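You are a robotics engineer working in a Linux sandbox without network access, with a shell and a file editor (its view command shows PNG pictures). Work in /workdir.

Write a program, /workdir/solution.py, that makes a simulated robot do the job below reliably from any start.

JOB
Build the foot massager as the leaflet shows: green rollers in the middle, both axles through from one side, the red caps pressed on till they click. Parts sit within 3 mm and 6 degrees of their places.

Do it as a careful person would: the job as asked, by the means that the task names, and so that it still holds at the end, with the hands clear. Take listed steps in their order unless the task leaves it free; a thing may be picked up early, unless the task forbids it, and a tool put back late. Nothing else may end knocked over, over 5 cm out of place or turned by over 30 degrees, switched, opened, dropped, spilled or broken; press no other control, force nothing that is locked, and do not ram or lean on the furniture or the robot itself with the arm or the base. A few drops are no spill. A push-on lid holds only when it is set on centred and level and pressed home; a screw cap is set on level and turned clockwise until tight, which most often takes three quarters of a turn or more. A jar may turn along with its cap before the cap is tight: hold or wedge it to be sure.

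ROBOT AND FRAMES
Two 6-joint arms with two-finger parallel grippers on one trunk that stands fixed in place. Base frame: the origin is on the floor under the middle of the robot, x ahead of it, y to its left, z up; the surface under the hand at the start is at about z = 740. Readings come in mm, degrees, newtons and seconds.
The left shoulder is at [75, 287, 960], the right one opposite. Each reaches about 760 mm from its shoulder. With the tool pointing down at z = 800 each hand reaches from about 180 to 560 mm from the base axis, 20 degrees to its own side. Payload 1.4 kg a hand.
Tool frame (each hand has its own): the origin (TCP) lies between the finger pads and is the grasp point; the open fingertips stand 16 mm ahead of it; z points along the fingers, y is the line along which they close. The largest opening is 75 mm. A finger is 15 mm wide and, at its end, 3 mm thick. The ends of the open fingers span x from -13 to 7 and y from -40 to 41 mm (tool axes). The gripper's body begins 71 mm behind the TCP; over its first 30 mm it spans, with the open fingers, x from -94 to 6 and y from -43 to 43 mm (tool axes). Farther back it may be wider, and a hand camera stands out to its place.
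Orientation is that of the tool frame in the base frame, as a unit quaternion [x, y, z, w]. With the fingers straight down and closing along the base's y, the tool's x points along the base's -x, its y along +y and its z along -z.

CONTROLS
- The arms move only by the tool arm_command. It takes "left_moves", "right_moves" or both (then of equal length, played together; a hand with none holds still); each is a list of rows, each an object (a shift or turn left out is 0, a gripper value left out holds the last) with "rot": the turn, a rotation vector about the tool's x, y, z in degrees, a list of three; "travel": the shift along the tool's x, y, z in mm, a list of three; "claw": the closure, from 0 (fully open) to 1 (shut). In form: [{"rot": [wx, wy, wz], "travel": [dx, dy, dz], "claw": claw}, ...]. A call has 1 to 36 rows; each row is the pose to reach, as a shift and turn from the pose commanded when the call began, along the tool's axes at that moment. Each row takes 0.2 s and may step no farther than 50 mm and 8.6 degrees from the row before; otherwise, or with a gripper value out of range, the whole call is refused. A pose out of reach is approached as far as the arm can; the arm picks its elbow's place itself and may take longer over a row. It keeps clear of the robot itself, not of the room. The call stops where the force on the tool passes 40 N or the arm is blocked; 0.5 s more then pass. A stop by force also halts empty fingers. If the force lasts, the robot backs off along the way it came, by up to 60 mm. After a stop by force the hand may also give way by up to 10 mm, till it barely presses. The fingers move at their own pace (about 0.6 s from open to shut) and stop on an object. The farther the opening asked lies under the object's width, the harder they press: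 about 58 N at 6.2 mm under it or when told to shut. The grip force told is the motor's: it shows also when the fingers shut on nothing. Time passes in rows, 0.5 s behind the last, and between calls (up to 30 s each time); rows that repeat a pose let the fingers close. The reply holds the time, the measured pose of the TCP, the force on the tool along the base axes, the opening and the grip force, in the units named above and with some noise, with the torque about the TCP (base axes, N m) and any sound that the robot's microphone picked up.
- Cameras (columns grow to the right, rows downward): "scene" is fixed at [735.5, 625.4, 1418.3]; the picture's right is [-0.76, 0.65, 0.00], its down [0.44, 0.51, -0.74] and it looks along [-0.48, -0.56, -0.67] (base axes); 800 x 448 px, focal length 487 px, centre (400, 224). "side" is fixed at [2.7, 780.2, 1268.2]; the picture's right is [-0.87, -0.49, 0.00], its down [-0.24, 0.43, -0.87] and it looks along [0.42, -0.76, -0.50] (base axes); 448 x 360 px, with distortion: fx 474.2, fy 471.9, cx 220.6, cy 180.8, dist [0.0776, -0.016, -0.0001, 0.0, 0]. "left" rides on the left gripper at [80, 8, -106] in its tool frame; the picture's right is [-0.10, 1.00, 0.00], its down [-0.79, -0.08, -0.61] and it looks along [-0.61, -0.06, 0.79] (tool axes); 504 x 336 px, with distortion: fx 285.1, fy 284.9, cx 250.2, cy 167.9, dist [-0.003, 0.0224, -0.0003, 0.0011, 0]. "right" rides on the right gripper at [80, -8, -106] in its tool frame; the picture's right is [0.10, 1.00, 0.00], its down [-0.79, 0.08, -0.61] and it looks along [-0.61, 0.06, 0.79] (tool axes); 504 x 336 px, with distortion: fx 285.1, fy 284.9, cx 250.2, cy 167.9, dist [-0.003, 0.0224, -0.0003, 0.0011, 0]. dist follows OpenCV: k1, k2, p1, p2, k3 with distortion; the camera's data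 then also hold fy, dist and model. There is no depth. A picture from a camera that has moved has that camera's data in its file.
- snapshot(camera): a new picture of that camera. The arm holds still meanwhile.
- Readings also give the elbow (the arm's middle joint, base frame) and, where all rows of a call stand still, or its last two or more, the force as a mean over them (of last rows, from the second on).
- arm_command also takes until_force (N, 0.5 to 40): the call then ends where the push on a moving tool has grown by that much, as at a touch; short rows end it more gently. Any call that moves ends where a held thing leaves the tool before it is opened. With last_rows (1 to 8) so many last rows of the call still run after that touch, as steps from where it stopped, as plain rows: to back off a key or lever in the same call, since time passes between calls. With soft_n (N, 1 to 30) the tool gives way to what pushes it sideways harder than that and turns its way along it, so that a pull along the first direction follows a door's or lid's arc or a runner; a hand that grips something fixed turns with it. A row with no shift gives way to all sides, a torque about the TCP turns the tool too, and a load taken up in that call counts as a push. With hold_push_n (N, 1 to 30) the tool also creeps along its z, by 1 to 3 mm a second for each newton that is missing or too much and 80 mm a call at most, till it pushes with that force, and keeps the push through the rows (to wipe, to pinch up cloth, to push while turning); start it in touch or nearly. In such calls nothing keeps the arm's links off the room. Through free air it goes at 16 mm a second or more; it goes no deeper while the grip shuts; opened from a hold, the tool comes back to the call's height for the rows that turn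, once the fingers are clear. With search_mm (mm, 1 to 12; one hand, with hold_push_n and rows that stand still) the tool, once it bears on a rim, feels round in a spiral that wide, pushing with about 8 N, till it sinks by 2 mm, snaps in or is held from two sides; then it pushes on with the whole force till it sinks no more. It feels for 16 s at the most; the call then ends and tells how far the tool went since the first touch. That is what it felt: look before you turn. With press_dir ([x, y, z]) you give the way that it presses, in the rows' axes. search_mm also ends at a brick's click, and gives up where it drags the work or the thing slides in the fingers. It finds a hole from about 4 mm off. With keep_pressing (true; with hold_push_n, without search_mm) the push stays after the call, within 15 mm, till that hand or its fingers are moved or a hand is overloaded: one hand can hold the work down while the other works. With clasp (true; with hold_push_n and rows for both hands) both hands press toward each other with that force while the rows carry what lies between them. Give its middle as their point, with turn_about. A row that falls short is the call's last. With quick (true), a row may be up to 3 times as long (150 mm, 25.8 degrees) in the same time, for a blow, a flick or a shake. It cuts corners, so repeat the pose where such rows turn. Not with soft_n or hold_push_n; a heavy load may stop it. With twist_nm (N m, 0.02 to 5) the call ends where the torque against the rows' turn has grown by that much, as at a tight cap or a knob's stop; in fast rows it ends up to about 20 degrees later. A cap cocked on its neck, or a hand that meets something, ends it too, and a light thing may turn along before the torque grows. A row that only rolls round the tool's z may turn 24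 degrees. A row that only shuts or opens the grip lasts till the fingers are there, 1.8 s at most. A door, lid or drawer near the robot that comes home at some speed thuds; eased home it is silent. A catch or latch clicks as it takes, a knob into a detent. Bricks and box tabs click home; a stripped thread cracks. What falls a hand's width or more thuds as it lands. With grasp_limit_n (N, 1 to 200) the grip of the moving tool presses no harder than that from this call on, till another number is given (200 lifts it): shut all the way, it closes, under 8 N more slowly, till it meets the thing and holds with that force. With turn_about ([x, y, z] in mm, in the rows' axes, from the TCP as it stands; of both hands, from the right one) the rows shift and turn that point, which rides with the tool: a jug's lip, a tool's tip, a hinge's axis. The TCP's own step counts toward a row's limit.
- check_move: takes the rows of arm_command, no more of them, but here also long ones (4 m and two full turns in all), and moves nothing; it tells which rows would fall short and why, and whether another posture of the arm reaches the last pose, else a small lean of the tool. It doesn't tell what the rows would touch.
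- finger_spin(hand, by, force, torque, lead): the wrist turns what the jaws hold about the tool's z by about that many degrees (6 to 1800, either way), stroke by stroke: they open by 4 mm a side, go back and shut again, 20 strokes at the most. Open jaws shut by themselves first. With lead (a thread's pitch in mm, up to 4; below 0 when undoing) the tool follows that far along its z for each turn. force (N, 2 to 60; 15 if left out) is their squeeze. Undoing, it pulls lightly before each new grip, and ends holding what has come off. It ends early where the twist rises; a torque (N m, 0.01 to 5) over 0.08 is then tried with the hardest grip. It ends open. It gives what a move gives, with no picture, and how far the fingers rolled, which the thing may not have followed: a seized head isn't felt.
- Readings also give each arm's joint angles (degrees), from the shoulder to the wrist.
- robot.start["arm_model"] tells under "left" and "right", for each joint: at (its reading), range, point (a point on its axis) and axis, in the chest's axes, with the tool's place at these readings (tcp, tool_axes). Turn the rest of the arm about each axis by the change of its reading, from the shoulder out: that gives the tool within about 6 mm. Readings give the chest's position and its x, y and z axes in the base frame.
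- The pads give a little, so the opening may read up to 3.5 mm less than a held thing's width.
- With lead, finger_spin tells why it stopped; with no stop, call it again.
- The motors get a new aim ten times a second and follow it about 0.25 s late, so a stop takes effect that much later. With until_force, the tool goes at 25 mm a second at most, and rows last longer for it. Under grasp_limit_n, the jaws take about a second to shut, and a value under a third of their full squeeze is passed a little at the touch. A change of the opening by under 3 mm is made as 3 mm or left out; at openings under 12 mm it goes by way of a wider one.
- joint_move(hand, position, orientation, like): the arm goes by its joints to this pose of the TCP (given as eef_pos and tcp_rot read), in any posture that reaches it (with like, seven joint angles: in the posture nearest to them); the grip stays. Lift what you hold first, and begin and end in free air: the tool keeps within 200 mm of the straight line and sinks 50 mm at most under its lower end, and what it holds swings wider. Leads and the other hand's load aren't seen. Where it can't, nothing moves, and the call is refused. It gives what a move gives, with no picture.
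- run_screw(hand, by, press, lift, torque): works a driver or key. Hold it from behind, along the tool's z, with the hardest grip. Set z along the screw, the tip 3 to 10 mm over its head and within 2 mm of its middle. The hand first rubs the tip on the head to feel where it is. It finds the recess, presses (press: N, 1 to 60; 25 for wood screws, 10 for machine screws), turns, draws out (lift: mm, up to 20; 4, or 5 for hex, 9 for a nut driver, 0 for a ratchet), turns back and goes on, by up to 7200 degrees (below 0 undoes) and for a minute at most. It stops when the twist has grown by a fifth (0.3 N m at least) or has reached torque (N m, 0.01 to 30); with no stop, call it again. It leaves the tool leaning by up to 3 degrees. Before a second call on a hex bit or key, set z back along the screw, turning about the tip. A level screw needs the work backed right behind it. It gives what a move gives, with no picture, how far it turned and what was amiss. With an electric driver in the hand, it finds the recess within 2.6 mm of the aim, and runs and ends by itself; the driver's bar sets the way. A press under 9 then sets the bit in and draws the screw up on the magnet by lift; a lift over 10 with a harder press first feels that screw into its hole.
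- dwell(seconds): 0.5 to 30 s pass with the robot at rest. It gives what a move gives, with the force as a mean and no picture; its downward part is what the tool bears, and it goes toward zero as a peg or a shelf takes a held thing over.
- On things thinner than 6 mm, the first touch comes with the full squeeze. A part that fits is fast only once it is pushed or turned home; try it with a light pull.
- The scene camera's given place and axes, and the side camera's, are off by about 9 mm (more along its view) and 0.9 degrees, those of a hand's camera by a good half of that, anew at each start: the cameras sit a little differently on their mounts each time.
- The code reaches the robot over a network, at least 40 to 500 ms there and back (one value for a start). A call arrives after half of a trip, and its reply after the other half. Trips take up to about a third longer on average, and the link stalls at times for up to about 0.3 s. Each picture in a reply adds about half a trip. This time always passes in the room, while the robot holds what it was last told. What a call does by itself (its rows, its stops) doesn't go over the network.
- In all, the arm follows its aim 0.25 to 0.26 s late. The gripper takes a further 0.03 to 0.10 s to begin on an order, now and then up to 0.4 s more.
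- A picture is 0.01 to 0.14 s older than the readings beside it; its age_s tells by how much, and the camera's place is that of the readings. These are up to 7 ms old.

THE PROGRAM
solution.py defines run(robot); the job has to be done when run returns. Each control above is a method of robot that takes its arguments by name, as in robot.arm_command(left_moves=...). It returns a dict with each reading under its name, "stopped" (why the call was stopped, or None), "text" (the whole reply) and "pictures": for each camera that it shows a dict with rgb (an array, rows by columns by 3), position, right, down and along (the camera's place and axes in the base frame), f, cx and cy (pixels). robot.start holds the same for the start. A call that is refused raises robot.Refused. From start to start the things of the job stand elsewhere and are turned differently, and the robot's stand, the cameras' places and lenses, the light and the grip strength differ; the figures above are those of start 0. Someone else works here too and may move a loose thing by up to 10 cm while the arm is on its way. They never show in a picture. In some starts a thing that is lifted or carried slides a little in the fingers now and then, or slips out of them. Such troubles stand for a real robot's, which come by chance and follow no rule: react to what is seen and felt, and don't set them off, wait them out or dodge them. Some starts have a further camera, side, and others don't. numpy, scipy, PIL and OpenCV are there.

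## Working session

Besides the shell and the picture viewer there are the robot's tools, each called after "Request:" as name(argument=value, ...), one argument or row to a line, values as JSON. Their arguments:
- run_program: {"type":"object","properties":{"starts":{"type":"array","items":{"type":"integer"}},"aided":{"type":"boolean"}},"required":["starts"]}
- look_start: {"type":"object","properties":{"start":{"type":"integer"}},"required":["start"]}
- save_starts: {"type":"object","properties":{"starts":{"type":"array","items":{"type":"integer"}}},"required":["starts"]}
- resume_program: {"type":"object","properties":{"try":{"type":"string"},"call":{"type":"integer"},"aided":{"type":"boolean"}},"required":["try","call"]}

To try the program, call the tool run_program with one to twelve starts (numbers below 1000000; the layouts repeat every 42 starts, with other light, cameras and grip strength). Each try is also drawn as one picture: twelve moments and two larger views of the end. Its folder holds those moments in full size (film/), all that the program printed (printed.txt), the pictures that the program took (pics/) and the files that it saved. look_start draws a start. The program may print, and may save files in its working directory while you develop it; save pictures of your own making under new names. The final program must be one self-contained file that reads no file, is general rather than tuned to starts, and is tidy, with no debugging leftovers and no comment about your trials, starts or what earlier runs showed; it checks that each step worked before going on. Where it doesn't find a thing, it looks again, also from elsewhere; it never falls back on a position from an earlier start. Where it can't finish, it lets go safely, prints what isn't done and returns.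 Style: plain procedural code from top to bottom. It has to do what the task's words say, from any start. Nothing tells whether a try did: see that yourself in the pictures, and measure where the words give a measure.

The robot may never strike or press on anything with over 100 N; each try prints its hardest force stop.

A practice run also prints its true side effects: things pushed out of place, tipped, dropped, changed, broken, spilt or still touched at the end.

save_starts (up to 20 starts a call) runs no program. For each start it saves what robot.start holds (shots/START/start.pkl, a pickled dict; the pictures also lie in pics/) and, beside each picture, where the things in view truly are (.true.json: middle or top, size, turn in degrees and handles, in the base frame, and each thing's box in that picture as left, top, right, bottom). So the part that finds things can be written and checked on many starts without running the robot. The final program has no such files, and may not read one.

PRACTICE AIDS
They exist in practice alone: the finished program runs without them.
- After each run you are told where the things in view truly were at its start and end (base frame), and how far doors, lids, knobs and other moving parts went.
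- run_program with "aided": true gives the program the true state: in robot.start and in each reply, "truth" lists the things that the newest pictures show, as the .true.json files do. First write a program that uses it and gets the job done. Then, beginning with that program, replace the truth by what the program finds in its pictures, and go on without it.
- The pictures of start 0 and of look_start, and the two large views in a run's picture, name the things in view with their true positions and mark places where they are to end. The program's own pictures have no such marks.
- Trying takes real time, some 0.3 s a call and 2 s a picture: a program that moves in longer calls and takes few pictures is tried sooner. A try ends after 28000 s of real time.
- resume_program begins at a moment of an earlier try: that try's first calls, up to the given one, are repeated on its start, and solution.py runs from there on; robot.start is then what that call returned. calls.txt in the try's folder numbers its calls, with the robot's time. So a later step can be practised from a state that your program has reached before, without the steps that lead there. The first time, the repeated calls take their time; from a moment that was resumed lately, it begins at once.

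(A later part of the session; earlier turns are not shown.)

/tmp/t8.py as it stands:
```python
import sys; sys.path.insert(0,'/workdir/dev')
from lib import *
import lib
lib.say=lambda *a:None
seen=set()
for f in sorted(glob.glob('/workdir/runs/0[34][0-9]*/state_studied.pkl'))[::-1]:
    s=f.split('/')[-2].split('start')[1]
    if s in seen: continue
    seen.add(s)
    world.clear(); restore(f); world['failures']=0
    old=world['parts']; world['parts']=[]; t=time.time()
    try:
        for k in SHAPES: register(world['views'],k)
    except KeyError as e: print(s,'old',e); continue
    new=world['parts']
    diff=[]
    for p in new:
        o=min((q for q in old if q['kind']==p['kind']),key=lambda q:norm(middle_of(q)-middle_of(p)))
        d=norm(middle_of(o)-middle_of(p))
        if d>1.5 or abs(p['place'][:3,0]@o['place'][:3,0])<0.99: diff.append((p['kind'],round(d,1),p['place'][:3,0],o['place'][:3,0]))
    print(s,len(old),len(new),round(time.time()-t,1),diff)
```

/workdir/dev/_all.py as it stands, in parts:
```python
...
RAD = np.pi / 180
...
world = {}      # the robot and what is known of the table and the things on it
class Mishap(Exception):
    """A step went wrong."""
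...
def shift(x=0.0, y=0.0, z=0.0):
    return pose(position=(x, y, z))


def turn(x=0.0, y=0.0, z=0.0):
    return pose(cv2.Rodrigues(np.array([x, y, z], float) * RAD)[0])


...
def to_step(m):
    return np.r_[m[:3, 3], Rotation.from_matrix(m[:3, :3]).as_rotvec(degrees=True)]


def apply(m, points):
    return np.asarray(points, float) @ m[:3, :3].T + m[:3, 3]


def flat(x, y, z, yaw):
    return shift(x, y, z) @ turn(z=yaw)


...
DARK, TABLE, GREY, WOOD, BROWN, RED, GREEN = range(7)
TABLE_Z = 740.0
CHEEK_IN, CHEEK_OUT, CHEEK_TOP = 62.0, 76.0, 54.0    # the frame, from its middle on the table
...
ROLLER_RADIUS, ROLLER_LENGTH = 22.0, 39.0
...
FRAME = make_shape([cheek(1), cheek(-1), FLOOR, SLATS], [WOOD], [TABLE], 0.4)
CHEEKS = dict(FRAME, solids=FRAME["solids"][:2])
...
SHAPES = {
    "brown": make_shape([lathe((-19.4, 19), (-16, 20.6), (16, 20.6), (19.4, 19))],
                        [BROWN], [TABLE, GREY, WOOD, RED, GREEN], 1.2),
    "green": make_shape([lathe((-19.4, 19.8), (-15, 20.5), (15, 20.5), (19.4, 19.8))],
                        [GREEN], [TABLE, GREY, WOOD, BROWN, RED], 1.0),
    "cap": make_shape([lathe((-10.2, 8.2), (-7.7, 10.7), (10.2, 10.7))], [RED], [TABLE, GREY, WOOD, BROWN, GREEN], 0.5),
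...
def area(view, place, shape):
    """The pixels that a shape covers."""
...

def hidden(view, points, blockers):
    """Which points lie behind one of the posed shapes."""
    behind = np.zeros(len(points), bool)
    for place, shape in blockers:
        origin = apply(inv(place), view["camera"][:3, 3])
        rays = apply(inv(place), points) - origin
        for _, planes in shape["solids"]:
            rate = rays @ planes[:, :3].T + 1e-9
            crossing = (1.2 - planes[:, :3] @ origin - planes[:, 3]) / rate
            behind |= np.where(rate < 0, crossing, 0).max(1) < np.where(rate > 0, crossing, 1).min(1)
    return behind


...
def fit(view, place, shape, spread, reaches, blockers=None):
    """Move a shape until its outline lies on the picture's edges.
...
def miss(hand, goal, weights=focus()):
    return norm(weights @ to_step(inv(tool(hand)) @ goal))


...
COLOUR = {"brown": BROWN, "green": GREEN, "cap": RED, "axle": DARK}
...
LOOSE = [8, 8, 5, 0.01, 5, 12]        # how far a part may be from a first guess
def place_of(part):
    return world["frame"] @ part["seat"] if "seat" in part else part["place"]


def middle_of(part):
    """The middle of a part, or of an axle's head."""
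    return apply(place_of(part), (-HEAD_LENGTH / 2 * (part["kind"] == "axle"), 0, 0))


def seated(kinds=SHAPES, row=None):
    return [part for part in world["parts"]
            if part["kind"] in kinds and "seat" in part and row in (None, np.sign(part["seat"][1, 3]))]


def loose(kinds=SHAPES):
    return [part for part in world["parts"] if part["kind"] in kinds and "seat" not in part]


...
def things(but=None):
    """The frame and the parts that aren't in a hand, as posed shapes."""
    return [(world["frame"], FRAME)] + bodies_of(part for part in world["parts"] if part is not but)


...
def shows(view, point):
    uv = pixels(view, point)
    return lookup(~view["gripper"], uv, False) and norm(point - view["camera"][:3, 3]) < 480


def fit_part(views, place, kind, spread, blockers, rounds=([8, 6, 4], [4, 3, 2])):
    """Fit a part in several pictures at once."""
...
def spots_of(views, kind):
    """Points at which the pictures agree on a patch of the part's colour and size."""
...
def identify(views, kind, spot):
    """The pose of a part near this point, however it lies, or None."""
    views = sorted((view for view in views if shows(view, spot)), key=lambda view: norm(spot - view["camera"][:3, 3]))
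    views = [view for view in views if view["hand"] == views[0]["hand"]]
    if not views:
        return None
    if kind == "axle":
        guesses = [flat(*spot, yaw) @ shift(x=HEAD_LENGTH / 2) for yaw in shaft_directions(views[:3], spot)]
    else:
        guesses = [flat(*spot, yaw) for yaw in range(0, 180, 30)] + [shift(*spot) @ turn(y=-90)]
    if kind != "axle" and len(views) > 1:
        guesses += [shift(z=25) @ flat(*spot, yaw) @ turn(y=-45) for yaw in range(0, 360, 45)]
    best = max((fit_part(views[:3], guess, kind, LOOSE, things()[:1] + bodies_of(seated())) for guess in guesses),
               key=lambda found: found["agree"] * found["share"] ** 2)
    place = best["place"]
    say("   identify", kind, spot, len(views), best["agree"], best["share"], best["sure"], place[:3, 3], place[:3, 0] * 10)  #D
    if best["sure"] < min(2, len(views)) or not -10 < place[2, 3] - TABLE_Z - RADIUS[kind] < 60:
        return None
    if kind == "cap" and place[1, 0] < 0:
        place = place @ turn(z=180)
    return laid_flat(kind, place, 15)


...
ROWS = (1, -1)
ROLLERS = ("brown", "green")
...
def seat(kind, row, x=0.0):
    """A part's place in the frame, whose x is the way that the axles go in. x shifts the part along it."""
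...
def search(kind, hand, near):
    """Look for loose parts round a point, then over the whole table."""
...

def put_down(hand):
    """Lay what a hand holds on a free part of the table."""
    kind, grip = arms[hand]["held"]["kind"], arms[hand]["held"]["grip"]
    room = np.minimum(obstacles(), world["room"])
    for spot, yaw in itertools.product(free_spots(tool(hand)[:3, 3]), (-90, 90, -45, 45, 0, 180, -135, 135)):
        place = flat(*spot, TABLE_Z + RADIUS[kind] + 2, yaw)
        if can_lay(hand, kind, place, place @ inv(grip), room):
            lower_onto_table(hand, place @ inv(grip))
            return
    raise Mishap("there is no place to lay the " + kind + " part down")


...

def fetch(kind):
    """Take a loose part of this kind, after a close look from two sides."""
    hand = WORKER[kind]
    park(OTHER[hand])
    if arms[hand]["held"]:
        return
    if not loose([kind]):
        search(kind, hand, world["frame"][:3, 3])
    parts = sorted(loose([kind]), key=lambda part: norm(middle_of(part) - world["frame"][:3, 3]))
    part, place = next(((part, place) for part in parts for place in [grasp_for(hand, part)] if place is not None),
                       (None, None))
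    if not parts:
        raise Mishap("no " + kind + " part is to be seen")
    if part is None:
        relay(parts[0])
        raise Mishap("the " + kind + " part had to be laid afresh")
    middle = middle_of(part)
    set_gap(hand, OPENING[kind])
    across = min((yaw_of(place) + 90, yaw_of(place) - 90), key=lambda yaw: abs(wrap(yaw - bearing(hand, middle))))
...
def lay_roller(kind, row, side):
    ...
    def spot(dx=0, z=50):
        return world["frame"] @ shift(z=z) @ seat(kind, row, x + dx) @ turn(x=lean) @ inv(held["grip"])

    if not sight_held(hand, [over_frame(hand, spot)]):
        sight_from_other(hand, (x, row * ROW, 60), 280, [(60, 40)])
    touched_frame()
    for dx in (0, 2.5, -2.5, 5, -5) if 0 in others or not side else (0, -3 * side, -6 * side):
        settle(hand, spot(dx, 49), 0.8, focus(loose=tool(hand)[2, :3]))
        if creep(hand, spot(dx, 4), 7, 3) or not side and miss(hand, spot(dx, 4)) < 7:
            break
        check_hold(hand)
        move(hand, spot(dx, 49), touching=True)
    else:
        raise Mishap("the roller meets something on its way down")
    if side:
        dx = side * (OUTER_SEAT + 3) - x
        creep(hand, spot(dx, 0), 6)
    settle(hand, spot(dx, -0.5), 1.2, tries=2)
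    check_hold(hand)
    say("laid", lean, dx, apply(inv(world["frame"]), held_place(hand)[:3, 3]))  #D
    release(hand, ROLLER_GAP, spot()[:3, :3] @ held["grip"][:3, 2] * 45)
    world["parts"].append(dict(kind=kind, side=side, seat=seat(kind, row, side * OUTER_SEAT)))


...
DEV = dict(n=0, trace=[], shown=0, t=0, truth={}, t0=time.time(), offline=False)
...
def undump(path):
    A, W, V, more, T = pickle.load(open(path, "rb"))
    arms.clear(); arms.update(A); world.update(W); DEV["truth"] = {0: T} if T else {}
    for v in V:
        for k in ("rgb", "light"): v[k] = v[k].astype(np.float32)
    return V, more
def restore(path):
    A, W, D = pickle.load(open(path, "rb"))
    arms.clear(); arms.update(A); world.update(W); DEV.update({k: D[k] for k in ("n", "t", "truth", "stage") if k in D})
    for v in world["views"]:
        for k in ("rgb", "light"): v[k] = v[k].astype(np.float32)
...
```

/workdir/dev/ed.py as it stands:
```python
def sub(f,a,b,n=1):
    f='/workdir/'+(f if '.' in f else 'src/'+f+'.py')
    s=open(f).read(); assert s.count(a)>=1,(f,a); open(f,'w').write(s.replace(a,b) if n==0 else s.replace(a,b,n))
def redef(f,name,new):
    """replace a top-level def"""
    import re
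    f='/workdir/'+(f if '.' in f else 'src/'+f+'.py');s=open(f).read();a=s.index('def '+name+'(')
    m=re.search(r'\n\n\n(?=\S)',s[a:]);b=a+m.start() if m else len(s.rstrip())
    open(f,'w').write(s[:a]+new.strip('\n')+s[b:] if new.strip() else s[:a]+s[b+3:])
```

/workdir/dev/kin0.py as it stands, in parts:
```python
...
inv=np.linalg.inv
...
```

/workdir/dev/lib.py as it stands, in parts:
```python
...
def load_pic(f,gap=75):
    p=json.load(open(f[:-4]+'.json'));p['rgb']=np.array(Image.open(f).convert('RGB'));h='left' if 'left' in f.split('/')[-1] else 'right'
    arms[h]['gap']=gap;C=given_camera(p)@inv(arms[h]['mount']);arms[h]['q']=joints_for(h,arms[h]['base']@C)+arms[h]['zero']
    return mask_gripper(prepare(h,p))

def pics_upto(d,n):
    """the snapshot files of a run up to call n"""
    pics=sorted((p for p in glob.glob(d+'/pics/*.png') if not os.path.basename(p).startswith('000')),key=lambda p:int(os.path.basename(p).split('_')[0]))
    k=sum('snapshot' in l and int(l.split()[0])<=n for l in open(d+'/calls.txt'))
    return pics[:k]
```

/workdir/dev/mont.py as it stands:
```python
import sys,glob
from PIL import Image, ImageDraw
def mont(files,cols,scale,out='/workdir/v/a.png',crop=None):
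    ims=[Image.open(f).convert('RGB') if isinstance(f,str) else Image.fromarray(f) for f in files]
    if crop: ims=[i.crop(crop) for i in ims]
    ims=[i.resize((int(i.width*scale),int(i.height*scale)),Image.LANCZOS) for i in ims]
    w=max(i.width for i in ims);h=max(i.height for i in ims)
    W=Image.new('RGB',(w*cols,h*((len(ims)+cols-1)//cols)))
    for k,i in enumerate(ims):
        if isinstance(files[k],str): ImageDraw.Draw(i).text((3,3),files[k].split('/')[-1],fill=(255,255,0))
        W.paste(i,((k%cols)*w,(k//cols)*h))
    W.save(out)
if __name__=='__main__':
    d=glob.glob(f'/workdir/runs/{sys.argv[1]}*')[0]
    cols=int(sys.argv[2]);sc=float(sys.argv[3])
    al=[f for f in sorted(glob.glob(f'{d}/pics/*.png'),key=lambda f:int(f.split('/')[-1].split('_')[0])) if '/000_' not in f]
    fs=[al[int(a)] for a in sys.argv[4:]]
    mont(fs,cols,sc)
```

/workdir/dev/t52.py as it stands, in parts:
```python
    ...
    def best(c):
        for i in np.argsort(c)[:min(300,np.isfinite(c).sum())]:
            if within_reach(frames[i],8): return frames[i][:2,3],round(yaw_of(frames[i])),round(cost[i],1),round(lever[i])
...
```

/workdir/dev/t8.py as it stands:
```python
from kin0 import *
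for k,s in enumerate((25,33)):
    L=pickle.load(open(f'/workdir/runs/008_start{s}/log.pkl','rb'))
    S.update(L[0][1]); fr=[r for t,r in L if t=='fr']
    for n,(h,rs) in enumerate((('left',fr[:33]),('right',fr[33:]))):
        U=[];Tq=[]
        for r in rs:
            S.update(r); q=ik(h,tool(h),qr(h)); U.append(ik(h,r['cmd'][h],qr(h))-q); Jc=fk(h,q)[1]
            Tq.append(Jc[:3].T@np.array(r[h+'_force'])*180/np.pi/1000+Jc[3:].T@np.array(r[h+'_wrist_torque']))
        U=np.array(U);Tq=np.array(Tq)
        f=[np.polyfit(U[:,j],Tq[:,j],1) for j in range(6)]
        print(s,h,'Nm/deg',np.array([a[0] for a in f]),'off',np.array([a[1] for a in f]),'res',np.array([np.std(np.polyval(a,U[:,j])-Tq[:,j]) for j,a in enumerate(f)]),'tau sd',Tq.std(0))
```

```bash
cd /workdir && cat > /tmp/t9.py <<'EOF'
import sys; sys.path.insert(0,'/workdir/dev')
from lib import *
for s in ('040_start24','039_start11','040_start10'):
    f=glob.glob('/workdir/runs/0*'+s[3:]+'/state_studied.pkl')[-1]
    world.clear(); restore(f); world['failures']=0; world['parts']=[]
    for spot in spots_of(world['views'],'brown'):
        views = sorted((view for view in world['views'] if shows(view, spot)), key=lambda view: norm(spot - view["camera"][:3, 3]))
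        views = [view for view in views if view["hand"] == views[0]["hand"]]
        guesses = [flat(*spot, yaw) for yaw in range(0, 180, 30)] + [shift(*spot) @ turn(y=-90)]+[shift(z=25) @ flat(*spot, yaw) @ turn(y=-45) for yaw in range(0, 360, 45)]
        for n in (3,5):
            F=[fit_part(views[:n], g, 'brown', LOOSE, things()[:1]) for g in guesses]
            print(s,spot,len(views),n,' '.join(f"{f['agree']*f['share']**2:.0f}({abs(f['place'][2,0]):.1f})" for f in F))
EOF
python3 /tmp/t9.py
```

```text
040_start24 [436. -76. 769.] 5 3 28(0.1) 24(0.0) 121(0.0) 120(0.1) 125(0.0) 34(0.0) 53(1.0) 17(0.7) 14(0.7) 28(0.6) 28(0.7) 36(0.7) 39(0.8) 40(0.8) 7(0.7)
040_start24 [436. -76. 769.] 5 5 55(0.1) 50(0.0) 177(0.0) 179(0.1) 175(0.0) 45(0.1) 89(1.0) 20(0.7) 22(0.7) 47(0.6) 51(0.7) 54(0.7) 107(0.8) 89(0.8) 13(0.7)
040_start24 [ 356. -220.  769.] 3 3 59(0.2) 43(0.1) 113(0.1) 111(0.1) 108(0.1) 15(0.0) 53(1.0) 31(0.7) 4(0.7) 11(0.7) 0(0.7) 13(0.7) 13(0.7) 16(0.7) 30(0.7)
040_start24 [ 356. -220.  769.] 3 5 59(0.2) 43(0.1) 113(0.1) 111(0.1) 108(0.1) 15(0.0) 53(1.0) 31(0.7) 4(0.7) 11(0.7) 0(0.7) 13(0.7) 13(0.7) 16(0.7) 30(0.7)
040_start24 [ 436. -148.  769.] 2 3 27(0.0) 13(0.0) 51(0.1) 52(0.1) 51(0.1) 9(0.0) 20(1.0) 14(0.7) 11(0.7) 22(0.8) 13(0.7) 18(0.7) 1(0.7) 9(0.7) 7(0.7)
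040_start24 [ 436. -148.  769.] 2 5 27(0.0) 13(0.0) 51(0.1) 52(0.1) 51(0.1) 9(0.0) 20(1.0) 14(0.7) 11(0.7) 22(0.8) 13(0.7) 18(0.7) 1(0.7) 9(0.7) 7(0.7)
040_start24 [ 356. -148.  769.] 3 3 44(0.1) 20(0.1) 59(0.1) 57(0.1) 28(0.1) 32(0.0) 63(1.0) 18(0.7) 20(0.6) 10(0.7) 20(0.7) 11(0.7) 15(0.8) 9(0.7) 26(0.7)
040_start24 [ 356. -148.  769.] 3 5 44(0.1) 20(0.1) 59(0.1) 57(0.1) 28(0.1) 32(0.0) 63(1.0) 18(0.7) 20(0.6) 10(0.7) 20(0.7) 11(0.7) 15(0.8) 9(0.7) 26(0.7)
040_start24 [ 360. -184.  769.] 3 3 0(0.0) 0(0.0) 0(0.0) 1(0.0) 0(0.0) 0(0.0) 0(1.0) 0(0.7) 0(0.7) 0(0.7) 0(0.7) 0(0.7) 0(0.7) 0(0.7) 0(0.7)
040_start24 [ 360. -184.  769.] 3 5 0(0.0) 0(0.0) 0(0.0) 1(0.0) 0(0.0) 0(0.0) 0(1.0) 0(0.7) 0(0.7) 0(0.7) 0(0.7) 0(0.7) 0(0.7) 0(0.7) 0(0.7)
040_start24 [ 436. -112.  769.] 6 3 1(0.0) 0(0.0) 1(0.0) 4(0.0) 0(0.0) 0(0.0) 1(1.0) 3(0.7) 5(0.7) 11(0.7) 26(0.8) 10(0.7) 3(0.7) 22(0.6) 1(0.7)
040_start24 [ 436. -112.  769.] 6 5 5(0.0) 4(0.0) 9(0.0) 13(0.0) 12(0.0) 11(0.0) 8(1.0) 17(0.7) 17(0.7) 41(0.8) 59(0.8) 19(0.7) 10(0.7) 72(0.6) 6(0.7)
040_start24 [ 452. -180.  769.] 3 3 0(0.0) 0(0.0) 0(0.0) 0(0.0) 0(0.0) 0(0.0) 0(1.0) 0(0.7) 0(0.7) 0(0.7) 0(0.7) 0(0.7) 0(0.7) 0(0.7) 0(0.7)
040_start24 [ 452. -180.  769.] 3 5 0(0.0) 0(0.0) 0(0.0) 0(0.0) 0(0.0) 0(0.0) 0(1.0) 0(0.7) 0(0.7) 0(0.7) 0(0.7) 0(0.7) 0(0.7) 0(0.7) 0(0.7)
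039_start11 [ 584. -216.  769.] 7 3 31(0.1) 40(0.1) 158(0.0) 160(0.0) 160(0.0) 23(0.1) 21(1.0) 2(0.7) 1(0.7) 1(0.7) 0(0.7) 19(0.7) 0(0.7) 0(0.7) 25(0.7)
039_start11 [ 584. -216.  769.] 7 5 52(0.1) 59(0.1) 223(0.0) 224(0.0) 221(0.0) 38(0.1) 51(1.0) 71(0.7) 33(0.7) 1(0.7) 0(0.7) 31(0.7) 0(0.7) 31(0.7) 56(0.7)
039_start11 [ 508. -364.  769.] 2 3 24(0.0) 18(0.0) 54(0.0) 85(0.0) 86(0.0) 30(0.0) 26(1.0) 20(0.7) 7(0.7) 1(0.7) 25(0.7) 17(0.7) 1(0.7) 2(0.7) 1(0.7)
039_start11 [ 508. -364.  769.] 2 5 24(0.0) 18(0.0) 54(0.0) 85(0.0) 86(0.0) 30(0.0) 26(1.0) 20(0.7) 7(0.7) 1(0.7) 25(0.7) 17(0.7) 1(0.7) 2(0.7) 1(0.7)
039_start11 [ 588. -292.  769.] 3 3 39(0.0) 27(0.1) 119(0.1) 119(0.0) 116(0.0) 36(0.0) 41(1.0) 2(0.7) 0(0.7) 0(0.7) 0(0.7) 1(0.7) 0(0.7) 0(0.7) 1(0.7)
039_start11 [ 588. -292.  769.] 3 5 39(0.0) 27(0.1) 119(0.1) 119(0.0) 116(0.0) 36(0.0) 41(1.0) 2(0.7) 0(0.7) 0(0.7) 0(0.7) 1(0.7) 0(0.7) 0(0.7) 1(0.7)
039_start11 [ 508. -292.  769.] 6 3 53(0.1) 16(0.0) 135(0.1) 115(0.0) 117(0.0) 51(0.2) 40(1.0) 135(0.6) 80(0.6) 1(0.7) 1(0.7) 45(0.7) 1(0.7) 8(0.7) 2(0.7)
039_start11 [ 508. -292.  769.] 6 5 66(0.1) 37(0.0) 190(0.1) 195(0.0) 194(0.0) 91(0.2) 66(1.0) 193(0.6) 100(0.6) 2(0.7) 1(0.7) 95(0.7) 1(0.7) 16(0.7) 3(0.7)
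039_start11 [ 604. -324.  769.] 2 3 0(0.0) 0(0.0) 0(0.0) 0(0.0) 0(0.0) 0(0.0) 0(1.0) 0(0.7) 0(0.7) 0(0.7) 0(0.7) 0(0.7) 0(0.7) 0(0.7) 0(0.7)
039_start11 [ 604. -324.  769.] 2 5 0(0.0) 0(0.0) 0(0.0) 0(0.0) 0(0.0) 0(0.0) 0(1.0) 0(0.7) 0(0.7) 0(0.7) 0(0.7) 0(0.7) 0(0.7) 0(0.7) 0(0.7)
039_start11 [ 584. -252.  769.] 5 3 0(0.0) 0(0.0) 1(0.0) 2(0.0) 0(0.0) 0(0.0) 0(1.0) 0(0.7) 0(0.7) 0(0.7) 0(0.7) 0(0.7) 0(0.7) 0(0.7) 0(0.7)
039_start11 [ 584. -252.  769.] 5 5 1(0.0) 0(0.0) 2(0.0) 8(0.0) 1(0.0) 1(0.0) 1(1.0) 0(0.7) 1(0.7) 0(0.7) 0(0.7) 0(0.7) 0(0.7) 0(0.7) 0(0.7)
040_start10 [ 576. -224.  769.] 6 3 31(0.2) 36(0.2) 94(0.1) 97(0.1) 91(0.1) 20(0.1) 35(1.0) 27(0.7) 1(0.7) 1(0.7) 0(0.7) 0(0.7) 0(0.7) 0(0.7) 18(0.7)
040_start10 [ 576. -224.  769.] 6 5 49(0.2) 53(0.1) 158(0.1) 161(0.1) 150(0.1) 39(0.1) 45(1.0) 28(0.7) 1(0.7) 1(0.7) 0(0.7) 0(0.7) 0(0.7) 0(0.7) 18(0.7)
040_start10 [ 500. -368.  769.] 2 3 27(0.1) 13(0.0) 21(0.0) 74(0.1) 80(0.1) 15(0.0) 20(1.0) 19(0.7) 17(0.7) 0(0.7) 14(0.7) 17(0.7) 0(0.7) 3(0.7) 0(0.7)
040_start10 [ 500. -368.  769.] 2 5 27(0.1) 13(0.0) 21(0.0) 74(0.1) 80(0.1) 15(0.0) 20(1.0) 19(0.7) 17(0.7) 0(0.7) 14(0.7) 17(0.7) 0(0.7) 3(0.7) 0(0.7)
040_start10 [ 576. -300.  769.] 3 3 34(0.0) 17(0.1) 90(0.0) 77(0.0) 75(0.0) 18(0.0) 29(1.0) 21(0.7) 0(0.7) 0(0.7) 0(0.7) 0(0.7) 0(0.7) 0(0.7) 1(0.7)
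040_start10 [ 576. -300.  769.] 3 5 34(0.0) 17(0.1) 90(0.0) 77(0.0) 75(0.0) 18(0.0) 29(1.0) 21(0.7) 0(0.7) 0(0.7) 0(0.7) 0(0.7) 0(0.7) 0(0.7) 1(0.7)
040_start10 [ 496. -300.  769.] 4 3 46(0.0) 25(0.0) 139(0.1) 136(0.0) 136(0.1) 30(0.1) 41(1.0) 51(0.7) 2(0.7) 1(0.7) 4(0.7) 53(0.7) 1(0.7) 7(0.7) 6(0.7)
040_start10 [ 496. -300.  769.] 4 5 66(0.0) 30(0.0) 177(0.1) 169(0.0) 171(0.1) 37(0.1) 53(1.0) 82(0.7) 9(0.7) 2(0.7) 5(0.7) 55(0.7) 1(0.7) 8(0.7) 6(0.7)
040_start10 [ 592. -256.  769.] 4 3 0(0.0) 0(0.0) 0(0.0) 2(0.0) 1(0.0) 0(0.0) 0(1.0) 0(0.7) 0(0.7) 0(0.7) 0(0.7) 0(0.7) 0(0.7) 0(0.7) 0(0.7)
040_start10 [ 592. -256.  769.] 4 5 1(0.0) 1(0.0) 0(0.0) 2(0.0) 1(0.0) 1(0.0) 1(1.0) 0(0.7) 0(0.7) 0(0.7) 0(0.7) 0(0.7) 0(0.7) 0(0.7) 0(0.7)
040_start10 [ 560. -192.  769.] 6 3 0(0.0) 0(0.0) 0(0.0) 0(0.0) 0(0.0) 0(0.0) 0(1.0) 0(0.7) 0(0.7) 0(0.7) 0(0.7) 0(0.7) 0(0.7) 0(0.7) 0(0.7)
040_start10 [ 560. -192.  769.] 6 5 0(0.0) 0(0.0) 0(0.0) 0(0.0) 1(0.0) 0(0.0) 0(1.0) 41(0.7) 3(0.7) 3(0.7) 29(0.8) 29(0.8) 18(0.7) 4(0.7) 2(0.7)
040_start10 [ 592. -332.  769.] 2 3 0(0.0) 0(0.0) 0(0.0) 0(0.0) 0(0.0) 0(0.0) 0(1.0) 0(0.7) 0(0.7) 0(0.7) 0(0.7) 0(0.7) 0(0.7) 0(0.7) 0(0.7)
040_start10 [ 592. -332.  769.] 2 5 0(0.0) 0(0.0) 0(0.0) 0(0.0) 0(0.0) 0(0.0) 0(1.0) 0(0.7) 0(0.7) 0(0.7) 0(0.7) 0(0.7) 0(0.7) 0(0.7) 0(0.7)
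```

```bash
cd /workdir && cat > /tmp/e5.py <<'EOF'
import sys; sys.path.insert(0,'/workdir/dev')
from ed import *
sub('g_parts','''               key=lambda found: found["agree"] * found["share"] ** 2)
    place = best["place"]
''','''               key=lambda found: found["agree"] * found["share"] ** 2 * (1 if abs(found["place"][2, 0]) < 0.35 else 0.7))
    place = best["place"]
    slanted = 0.35 < abs(place[2, 0]) < 0.9
''')
sub('g_parts','''    if best["sure"] < min(2, len(views)) or not''','''    if best["sure"] < min(2 + slanted, len(views)) or not''')
sub('i_handling','''    parts = sorted(loose([kind]), key=lambda part: norm(middle_of(part) - world["frame"][:3, 3]))
''','''    parts = sorted(loose([kind]), key=lambda part: norm(middle_of(part) - world["frame"][:3, 3]))
    parts = list(filter(in_the_way, parts)) or parts
''')
sub('i_handling','''def fetch(kind):''','''def in_the_way(part):
    """Whether a loose part lies in the frame, or so high up that a passing hand might meet it."""
    x, y, z = apply(inv(world["frame"]), part["place"][:3, 3])
    return abs(x) < CHEEK_OUT and abs(y) < 70 or z > 55


def fetch(kind):''')
sub('j_steps','''    else:
        raise Mishap("the roller meets something on its way down")
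''','''    else:
        put_down(hand)
        for each in ROLLERS:
            search(each, hand, world["frame"][:3, 3])
        raise Mishap("the roller meets something on its way down")
''')
sub('j_steps','''or not side and miss(hand, spot(dx, 4)) < 7:''','''or miss(hand, spot(dx, 4)) < 7:''')
EOF
python3 /tmp/e5.py; python3 /tmp/t8.py; cat > /tmp/t10.py <<'EOF'
import sys; sys.path.insert(0,'/workdir/dev')
from lib import *
rows=[]
for f in sorted(glob.glob('/workdir/runs/0[34][09]_*/d*_seated2.pkl')):
    world.clear(); V,_=undump(f); views=dict(zip((-1,1),V))
    T=DEV['truth'].get(0,[]); F=[t for t in T if 'frame' in t['name']]
    if not F: continue
    yaw = F[0]["yaw"] + (0 if np.sin(F[0]["yaw"] * RAD) < 0 else 180); fr = flat(*F[0]["centre"][:2], TABLE_Z, yaw)
    R=np.array([apply(inv(fr),t['centre']) for t in T if 'roller' in t['name']])
    rollers=seated(ROLLERS)
    for part in rollers: part["seat"][0, 3] = np.clip(part["seat"][0, 3], -ROLLER_LENGTH, ROLLER_LENGTH)
    for part in rollers:
        near = [view for side, view in views.items() if side != -part["side"]]
        found = fit_part(near, place_of(part), part["kind"], [4, 2, 0.5, 0.01, 0.5, 3], things(part)[1:])
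        offset = to_step(inv(place_of(part)) @ found["place"])
        cover=[]
        for v in near:
            a=(area(v,found['place'],SHAPES[part['kind']])>0)&~v['gripper']
            for pl,sh in things(part)[1:]+[(world['frame'],CHEEKS)]: a&=area(v,pl,sh)==0
            cover.append((v['label'][a]==COLOUR[part['kind']]).mean() if a.sum()>50 else np.nan)
        if found['sure']: part["seat"] = part["seat"] @ shift(x=offset[0])
        tr=R[norm(R-part['seat'][:3,3],axis=1).argmin()]
        rows.append((found['share'],found['agree'],np.nanmax(cover),part['seat'][0,3]-tr[0],offset[1],offset[5]))
        if found['share']<0.66 or not found['sure'] or abs(rows[-1][3])>3: print(f[14:],part['kind'],part['seat'][:2,3],tr,found['agree'],round(found['share'],2),found['sure'],np.array(cover),offset[[1,5]])
rows=np.array(rows); print(len(rows),np.percentile(rows,[0,2,10,50,90,98,100],axis=0))
EOF
python3 /tmp/t10.py
```

```text
5 10 10 4.4 []
37 10 10 4.4 []
24 10 10 4.3 []
22 10 10 4.5 [('brown', np.float64(2.5), array([0.01, 1.  , 0.  ]), array([-0.11,  0.99,  0.  ]))]
19 10 10 4.2 []
17 10 10 3.8 []
16 10 10 4.8 []
13 10 10 4.1 []
12 10 10 4.8 []
10 10 10 4.0 [('brown', np.float64(2.9), array([-0.23,  0.97,  0.  ]), array([-0.06,  1.  ,  0.  ])), ('brown', np.float64(2.1), array([0.02, 1.  , 0.  ]), array([-0.02,  1.  ,  0.  ])), ('brown', np.float64(3.9), array([0.12, 0.99, 0.  ]), array([-0.04,  1.  ,  0.  ]))]
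9 10 10 4.0 []
8 10 10 3.7 []
6 10 10 4.7 []
4 10 10 4.2 []
23 10 10 5.1 []
15 10 10 4.0 [('brown', np.float64(2.5), array([-0.02,  1.  ,  0.  ]), array([-0.1,  1. ,  0. ]))]
28 10 10 4.3 [('brown', np.float64(3.2), array([-0.11,  0.99,  0.  ]), array([-0.,  1.,  0.]))]
21 10 10 4.5 []
11 10 10 4.6 [('green', np.float64(0.0), array([0.39, 0.92, 0.  ]), array([ 0.38,  0.89, -0.25]))]
039_start23/d128_seated2.pkl brown [-44.64  33.  ] [-40.69  33.07  33.  ] 46 0.87 1 [0.86] [-0.11  0.16]
039_start23/d166_seated2.pkl brown [-44.99  33.  ] [-40.69  33.07  33.  ] 47 0.89 1 [0.85] [-0.62 -0.13]
039_start23/d395_seated2.pkl brown [-44.98 -33.  ] [-41.97 -33.74  34.  ] 54 0.84 1 [0.89] [0.77 0.05]
039_start23/d810_seated2.pkl brown [-42.26  33.  ] [-41.59  33.28  34.  ] 33 0.65 1 [0.71] [ 0.11 -0.21]
039_start23/d852_seated2.pkl brown [-38.54  33.  ] [-39.59  33.31  34.  ] 24 0.63 1 [0.75] [-0.54  0.21]
039_start23/d852_seated2.pkl brown [40.47 33.  ] [39.44 32.69 34.  ] 33 0.63 1 [0.73] [0.49 0.77]
039_start23/d894_seated2.pkl brown [-39.  33.] [-41.59  33.28  34.  ] 20 0.51 0 [0.67] [0.16 0.75]
039_start23/d894_seated2.pkl brown [39.31 33.  ] [39.44 32.69 34.  ] 23 0.66 1 [0.73] [ 0.49 -0.25]
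039_start23/d945_seated2.pkl brown [-39.7  33. ] [-40.59  33.3   34.  ] 23 0.59 1 [0.64] [0.06 0.81]
039_start23/d945_seated2.pkl brown [40.98 33.  ] [41.44 32.73 34.  ] 32 0.65 1 [0.73] [ 0.28 -0.09]
039_start5/d130_seated2.pkl brown [-44.96  33.  ] [-41.7   32.71  33.  ] 47 0.89 1 [0.84] [-0.14  0.31]
039_start5/d169_seated2.pkl brown [-44.95  33.  ] [-41.7   32.71  33.  ] 48 0.91 1 [0.86] [-0.04  0.61]
039_start5/d374_seated2.pkl brown [-45.16 -33.  ] [-42.11 -33.42  33.  ] 62 0.97 1 [0.89] [-0.02 -0.32]
039_start6/d176_seated2.pkl brown [-45.38  33.  ] [-42.04  33.25  33.  ] 49 0.92 1 [0.88] [-0.8  -0.14]
039_start6/d330_seated2.pkl brown [-45.14 -33.  ] [-41.59 -32.73  33.  ] 60 0.94 1 [0.9] [0.18 0.41]
039_start6/d366_seated2.pkl brown [-44.74 -33.  ] [-41.59 -32.73  33.  ] 61 0.95 1 [0.9] [ 0.38 -0.24]
039_start8/d405_seated2.pkl brown [-35.5  33. ] [-35.42  32.22  34.  ] 23 0.66 1 [0.76] [0.14 0.61]
039_start8/d638_seated2.pkl brown [-36.11  33.  ] [-35.02  33.07  34.  ] 23 0.59 1 [0.68] [0.81 0.07]
039_start8/d638_seated2.pkl brown [42.94 33.  ] [42.3  32.81 34.  ] 25 0.66 1 [0.75] [0.25 0.05]
039_start8/d771_seated2.pkl brown [40.08 33.  ] [41.31 32.72 34.  ] 33 0.63 1 [0.78] [ 0.21 -0.25]
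039_start9/d122_seated2.pkl brown [-44.64  33.  ] [-41.38  33.5   33.  ] 45 0.85 1 [0.85] [-0.01  0.  ]
039_start9/d147_seated2.pkl brown [-44.38  33.  ] [-41.38  33.5   33.  ] 46 0.87 1 [0.84] [-0.39 -0.15]
040_start10/d122_seated2.pkl brown [-44.73  33.  ] [-41.21  33.01  33.  ] 36 0.69 1 [0.79] [ 0.32 -0.14]
040_start10/d154_seated2.pkl brown [-44.63  33.  ] [-41.21  33.01  33.  ] 39 0.75 1 [0.79] [0.58 0.43]
040_start10/d409_seated2.pkl brown [33.58 33.  ] [36.81 32.64 33.  ] 35 1.0 1 [0.84] [ 0.03 -0.69]
040_start12/d197_seated2.pkl brown [-44.  33.] [-40.09  33.44  34.  ] 50 0.94 1 [0.88] [0.05 0.46]
040_start12/d239_seated2.pkl brown [-45.1  33. ] [-40.67  32.73  34.  ] 48 0.94 1 [0.85] [0.18 0.05]
040_start12/d353_seated2.pkl brown [-44.68 -33.  ] [-40.45 -33.64  33.  ] 57 0.88 1 [0.92] [ 0.69 -0.29]
040_start12/d388_seated2.pkl brown [-44.9 -33. ] [-40.45 -33.64  33.  ] 60 0.94 1 [0.91] [ 0.88 -0.27]
040_start12/d426_seated2.pkl brown [-44.35 -33.  ] [-40.45 -33.64  33.  ] 51 0.93 1 [0.86] [ 1.11 -1.71]
040_start13/d360_seated2.pkl brown [-44.51 -33.  ] [-41.31 -34.15  33.  ] 57 0.88 1 [0.91] [0.81 0.24]
040_start13/d398_seated2.pkl brown [-44.88 -33.  ] [-41.82 -33.3   33.  ] 56 0.88 1 [0.91] [0.85 0.06]
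040_start17/d1048_seated2.pkl brown [41.9 33. ] [42.22 33.03 34.  ] 25 0.66 1 [0.7] [ 0.88 -0.15]
040_start17/d1124_seated2.pkl brown [-43.36  33.  ] [-42.36  33.68  34.  ] 28 0.65 1 [0.65] [0.45 0.56]
040_start17/d543_seated2.pkl brown [35.14 33.  ] [40.39 32.21 33.  ] 34 1.0 1 [0.8] [-0.05  0.86]
040_start17/d794_seated2.pkl brown [-44.69 -33.  ] [-40.9  -33.53  33.  ] 55 0.85 1 [0.89] [0.71 0.6 ]
040_start17/d830_seated2.pkl brown [-44.95 -33.  ] [-40.9  -33.53  33.  ] 54 0.84 1 [0.87] [0.33 0.48]
040_start22/d158_seated2.pkl brown [-43.39  33.  ] [-40.96  32.61  33.  ] 34 0.64 1 [0.76] [0.09 0.17]
040_start22/d221_seated2.pkl brown [-44.5  33. ] [-40.96  32.61  33.  ] 34 0.64 1 [0.73] [-0.11  1.18]
040_start22/d221_seated2.pkl brown [39. 33.] [42.4  33.14 33.  ] 27 0.54 0 [0.73] [1.08 1.23]
040_start22/d291_seated2.pkl brown [-43.99  33.  ] [-40.96  32.61  33.  ] 38 0.72 1 [0.75] [0.21 0.73]
040_start24/d585_seated2.pkl brown [-36.56  33.  ] [-35.73  32.87  34.  ] 25 0.66 1 [0.67] [ 0.25 -0.22]
040_start37/d184_seated2.pkl brown [-45.47  33.  ] [-41.13  33.43  34.  ] 46 0.87 1 [0.85] [-0.7  -0.36]
040_start37/d222_seated2.pkl brown [-44.98  33.  ] [-41.13  33.43  34.  ] 46 0.87 1 [0.89] [-0.42 -0.11]
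040_start37/d392_seated2.pkl brown [-45.12 -33.  ] [-40.8  -32.03  33.  ] 59 0.91 1 [0.9] [-0.26  0.29]
040_start37/d425_seated2.pkl brown [-45.03 -33.  ] [-40.8  -32.03  33.  ] 57 0.89 1 [0.91] [0.57 0.02]
040_start5/d188_seated2.pkl brown [-45.19  33.  ] [-41.7   32.71  34.  ] 44 0.83 1 [0.81] [0.04 1.07]
627 [[  0.51  20.     0.54  -5.25  -1.62  -2.31]
 [  0.66  26.     0.69  -3.82  -1.03  -1.06]
 [  0.76  32.     0.75  -2.05  -0.56  -0.42]
 [  0.95  49.     0.86  -0.34   0.1    0.1 ]
 [  1.    82.     0.96   0.71   0.69   0.65]
 [  1.   114.     0.97   1.1    1.04   1.19]
 [  1.   124.     0.98   2.59   1.27   2.08]]
```

```bash
cd /workdir && cat > /tmp/e6.py <<'EOF'
import sys; sys.path.insert(0,'/workdir/dev')
from ed import *
sub('c_vision','''def hidden(view, points, blockers):''','''def coloured(view, place, shape, blockers):
    """The share of a shape's pixels, apart from those of the blockers, that have its colour."""
    own = (area(view, place, shape) > 0) & ~view["gripper"]
    for blocker in blockers:
        own &= area(view, *blocker) == 0
    return np.isin(view["label"][own], shape["inside"]).sum() / (own.sum() + 20)


def hidden(view, points, blockers):''')
sub('j_steps','''        found = fit_part(near, place_of(part), part["kind"], [4, 2, 0.5, 0.01, 0.5, 3], things(part)[1:])
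        offset = to_step(inv(place_of(part)) @ found["place"])
        if found["sure"] and abs(offset[1]) < 3.5 and abs(offset[5]) < 8:
''','''        others = things(part)[1:]
        found = fit_part(near, place_of(part), part["kind"], [4, 2, 0.5, 0.01, 0.5, 3], others)
        offset = to_step(inv(place_of(part)) @ found["place"])
        share = max(coloured(view, found["place"], SHAPES[part["kind"]], others + [(world["frame"], CHEEKS)])
                    for view in near)
        if (found["sure"] or share > 0.5) and abs(offset[1]) < 3.5 and abs(offset[5]) < 8:
''')
EOF
python3 /tmp/e6.py; cat > /tmp/t11.py <<'EOF'
import sys; sys.path.insert(0,'/workdir/dev')
from lib import *
rows=[]
for f in sorted(glob.glob('/workdir/runs/0[34][09]_*/d*_seated2.pkl')):
    world.clear(); V,_=undump(f); views=dict(zip((-1,1),V))
    if 'start5' in f or 'start22' in f: continue
    for row in ROWS:
        for side in (-1,1):
            if any(p['side']==side for p in seated(ROLLERS,row)): continue
            near=[views[side]]; place=world['frame']@seat('brown',row,side*39); others=things()[1:]
            found = fit_part(near, place, 'brown', [4, 2, 0.5, 0.01, 0.5, 3], others)
            share = max(coloured(view, found["place"], SHAPES['brown'], others + [(world["frame"], CHEEKS)]) for view in near)
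            rows.append((share,found['share'],found['sure']))
            if share>.4 or found['sure']: print(f,row,side,share,found['share'],found['agree'])
rows=np.array(rows); print(len(rows),np.percentile(rows,[0,2,10,50,90,98,100],axis=0))
EOF
python3 /tmp/t11.py; cat > /tmp/t12.py <<'EOF'
import sys; sys.path.insert(0,'/workdir/dev')
from lib import *
d='/workdir/runs/040_start16'
ims=[np.array(Image.open(d+f'/o{n}_noframe.jpg').resize((504,336))) for n in (218,220,224,238,240,256)]
Image.fromarray(np.vstack([np.hstack(ims[:3]),np.hstack(ims[3:])])).save('/tmp/m.png')
EOF
python3 /tmp/t12.py
```

```text
172 [[0. 0. 0.]
 [0. 0. 0.]
 [0. 0. 0.]
 [0. 0. 0.]
 [0. 0. 0.]
 [0. 0. 0.]
 [0. 0. 0.]]
```

View /tmp/m.png

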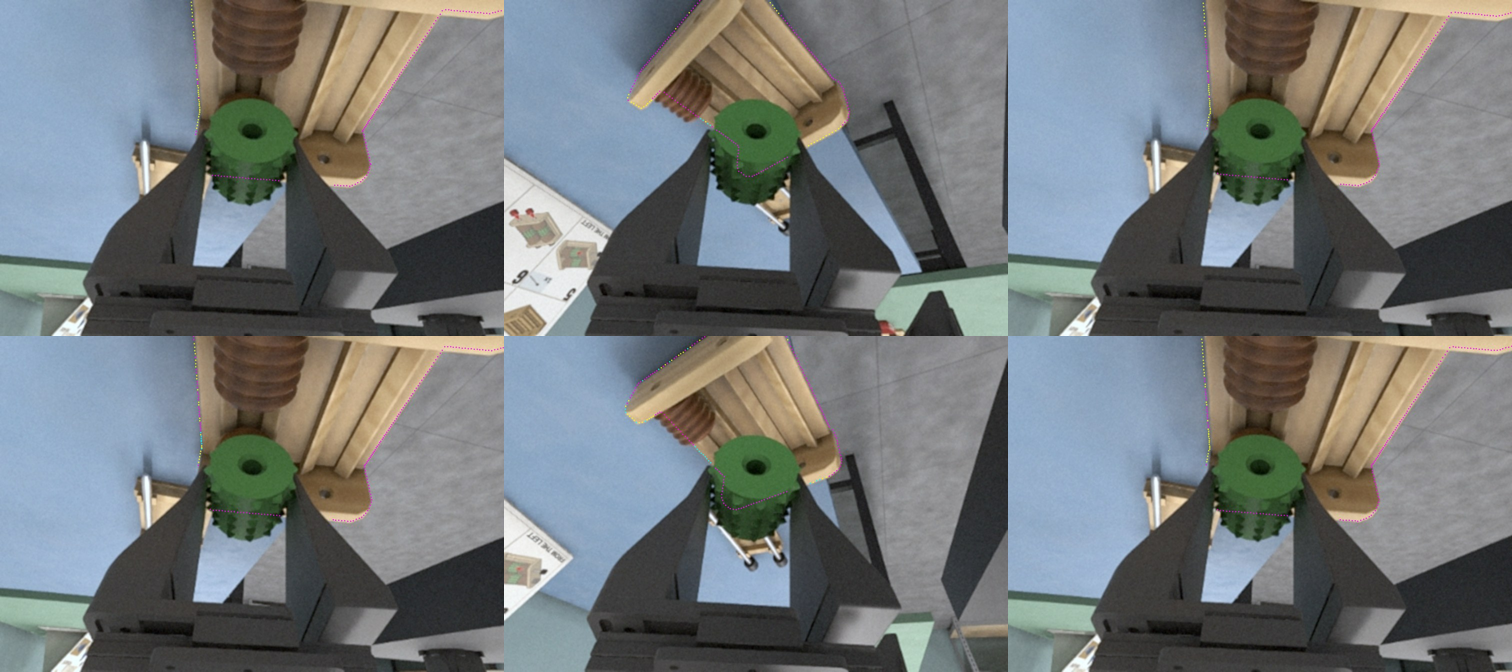

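```bash
cd /workdir && cat > /tmp/t13.py <<'EOF'
import sys; sys.path.insert(0,'/workdir/dev')
from lib import *
rows=[]
G=dict(FRAME,outside=[TABLE,GREY])
def ff(v,S,pl): return fit(v, pl, S, [20, 20, 20, 4, 4, 4], [10, 8, 6, 4, 3, 2, 2])
for f in sorted(glob.glob('/workdir/runs/040_*/d*.pkl')):
    world.clear(); V,_=undump(f)
    for v in V:
        pl=world['frame']@flat(3,-2,0,1)
        a,b=ff(v,FRAME,pl),ff(v,G,pl)
        ea,eb=[to_step(inv(world['frame'])@x['place']) for x in (a,b)]
        rows.append((a['agree'],b['agree'],a['share'],b['share'],norm(ea[:3]),norm(eb[:3]),norm(ea[3:]),norm(eb[3:])))
        if b['share']<.75 or a['share']<.75 or norm(eb[:3])>norm(ea[:3])+2.5: print(f[14:],np.array(rows[-1]))
rows=np.array(rows); print(len(rows)); print(np.percentile(rows,[0,2,10,50,90,98,100],axis=0))
d='/workdir/runs/040_start16'
restore(d+'/state_mishap234.pkl')
for n in (218,220,224,226,238,240,256):
    v=load_pic(pics_upto(d,n)[-1],42)
    for S in (FRAME,G):
        a=ff(v,S,world['frame']); print(n,a['agree'],round(a['share'],2),to_step(inv(world['frame'])@a['place']))
EOF
python3 /tmp/t13.py
```

```text
040_start12/d582_held.pkl [107.   119.     0.78   0.75   0.07   0.21   0.11   0.29]
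040_start17/d1005_held.pkl [105.   123.     0.8    0.68   0.6    1.45   0.4    1.29]
040_start17/d1124_seated2.pkl [ 65.   111.     0.71   0.76   0.41   0.24   0.64   1.06]
040_start17/d543_seated2.pkl [ 94.   116.     0.85   0.74   1.03   5.65   1.01   1.69]
040_start17/d559_held.pkl [100.   117.     0.82   0.74   0.19   2.4    0.14   0.59]
040_start17/d672_seated2.pkl [87.   97.    0.74  0.69  0.16  0.94  0.41  0.73]
040_start24/d485_held.pkl [ 95.   110.     0.71   0.7    0.13   0.34   0.38   0.64]
040_start37/d613_held.pkl [110.   122.     0.77   0.75   0.19   0.43   0.3    0.21]
292
[[ 53.    71.     0.71   0.68   0.     0.13   0.     0.02]
 [ 63.46  89.28   0.77   0.75   0.02   0.25   0.02   0.06]
 [ 94.1  111.     0.83   0.82   0.03   0.39   0.06   0.11]
 [134.   154.5    0.98   0.95   0.19   0.67   0.19   0.27]
 [167.9  186.     1.     0.99   0.74   1.15   0.48   0.73]
 [198.   207.18   1.     1.     1.11   1.78   0.66   1.14]
 [221.   223.     1.     1.     3.62   5.65   1.39   1.69]]
218 39 1.0 [-2.08 -2.94  1.7  -0.66  0.19  0.34]
218 155 1.0 [-4.07 -2.81 -0.52  0.07  0.1   0.15]
220 39 0.98 [-2.89 -0.76  0.42 -0.29  0.23  0.56]
220 113 0.88 [-4.14  0.11 -1.2  -0.02  1.09  0.6 ]
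224 31 0.97 [-1.66 -3.43  1.22 -0.33  0.08  0.44]
224 152 0.99 [-4.21 -3.35 -0.7   0.    0.18  0.27]
226 37 1.0 [-2.82 -0.39  0.31 -0.33  0.3   0.57]
226 110 0.86 [-4.15  0.51 -1.31  0.05  1.32  0.67]
238 30 0.97 [-2.1  -2.83  1.56  0.05  0.04  0.29]
238 155 1.0 [-4.19 -2.69 -0.43  0.07  0.15  0.22]
240 45 0.96 [-2.77 -0.97  0.18 -0.24  0.1   0.43]
240 119 0.98 [-3.8  -0.44 -1.1  -0.38  0.55  0.4 ]
256 35 1.0 [-0.63 -1.28  0.47 -0.4   0.08  0.13]
256 151 0.99 [-2.39 -1.33 -0.73  0.1   0.13 -0.06]
```

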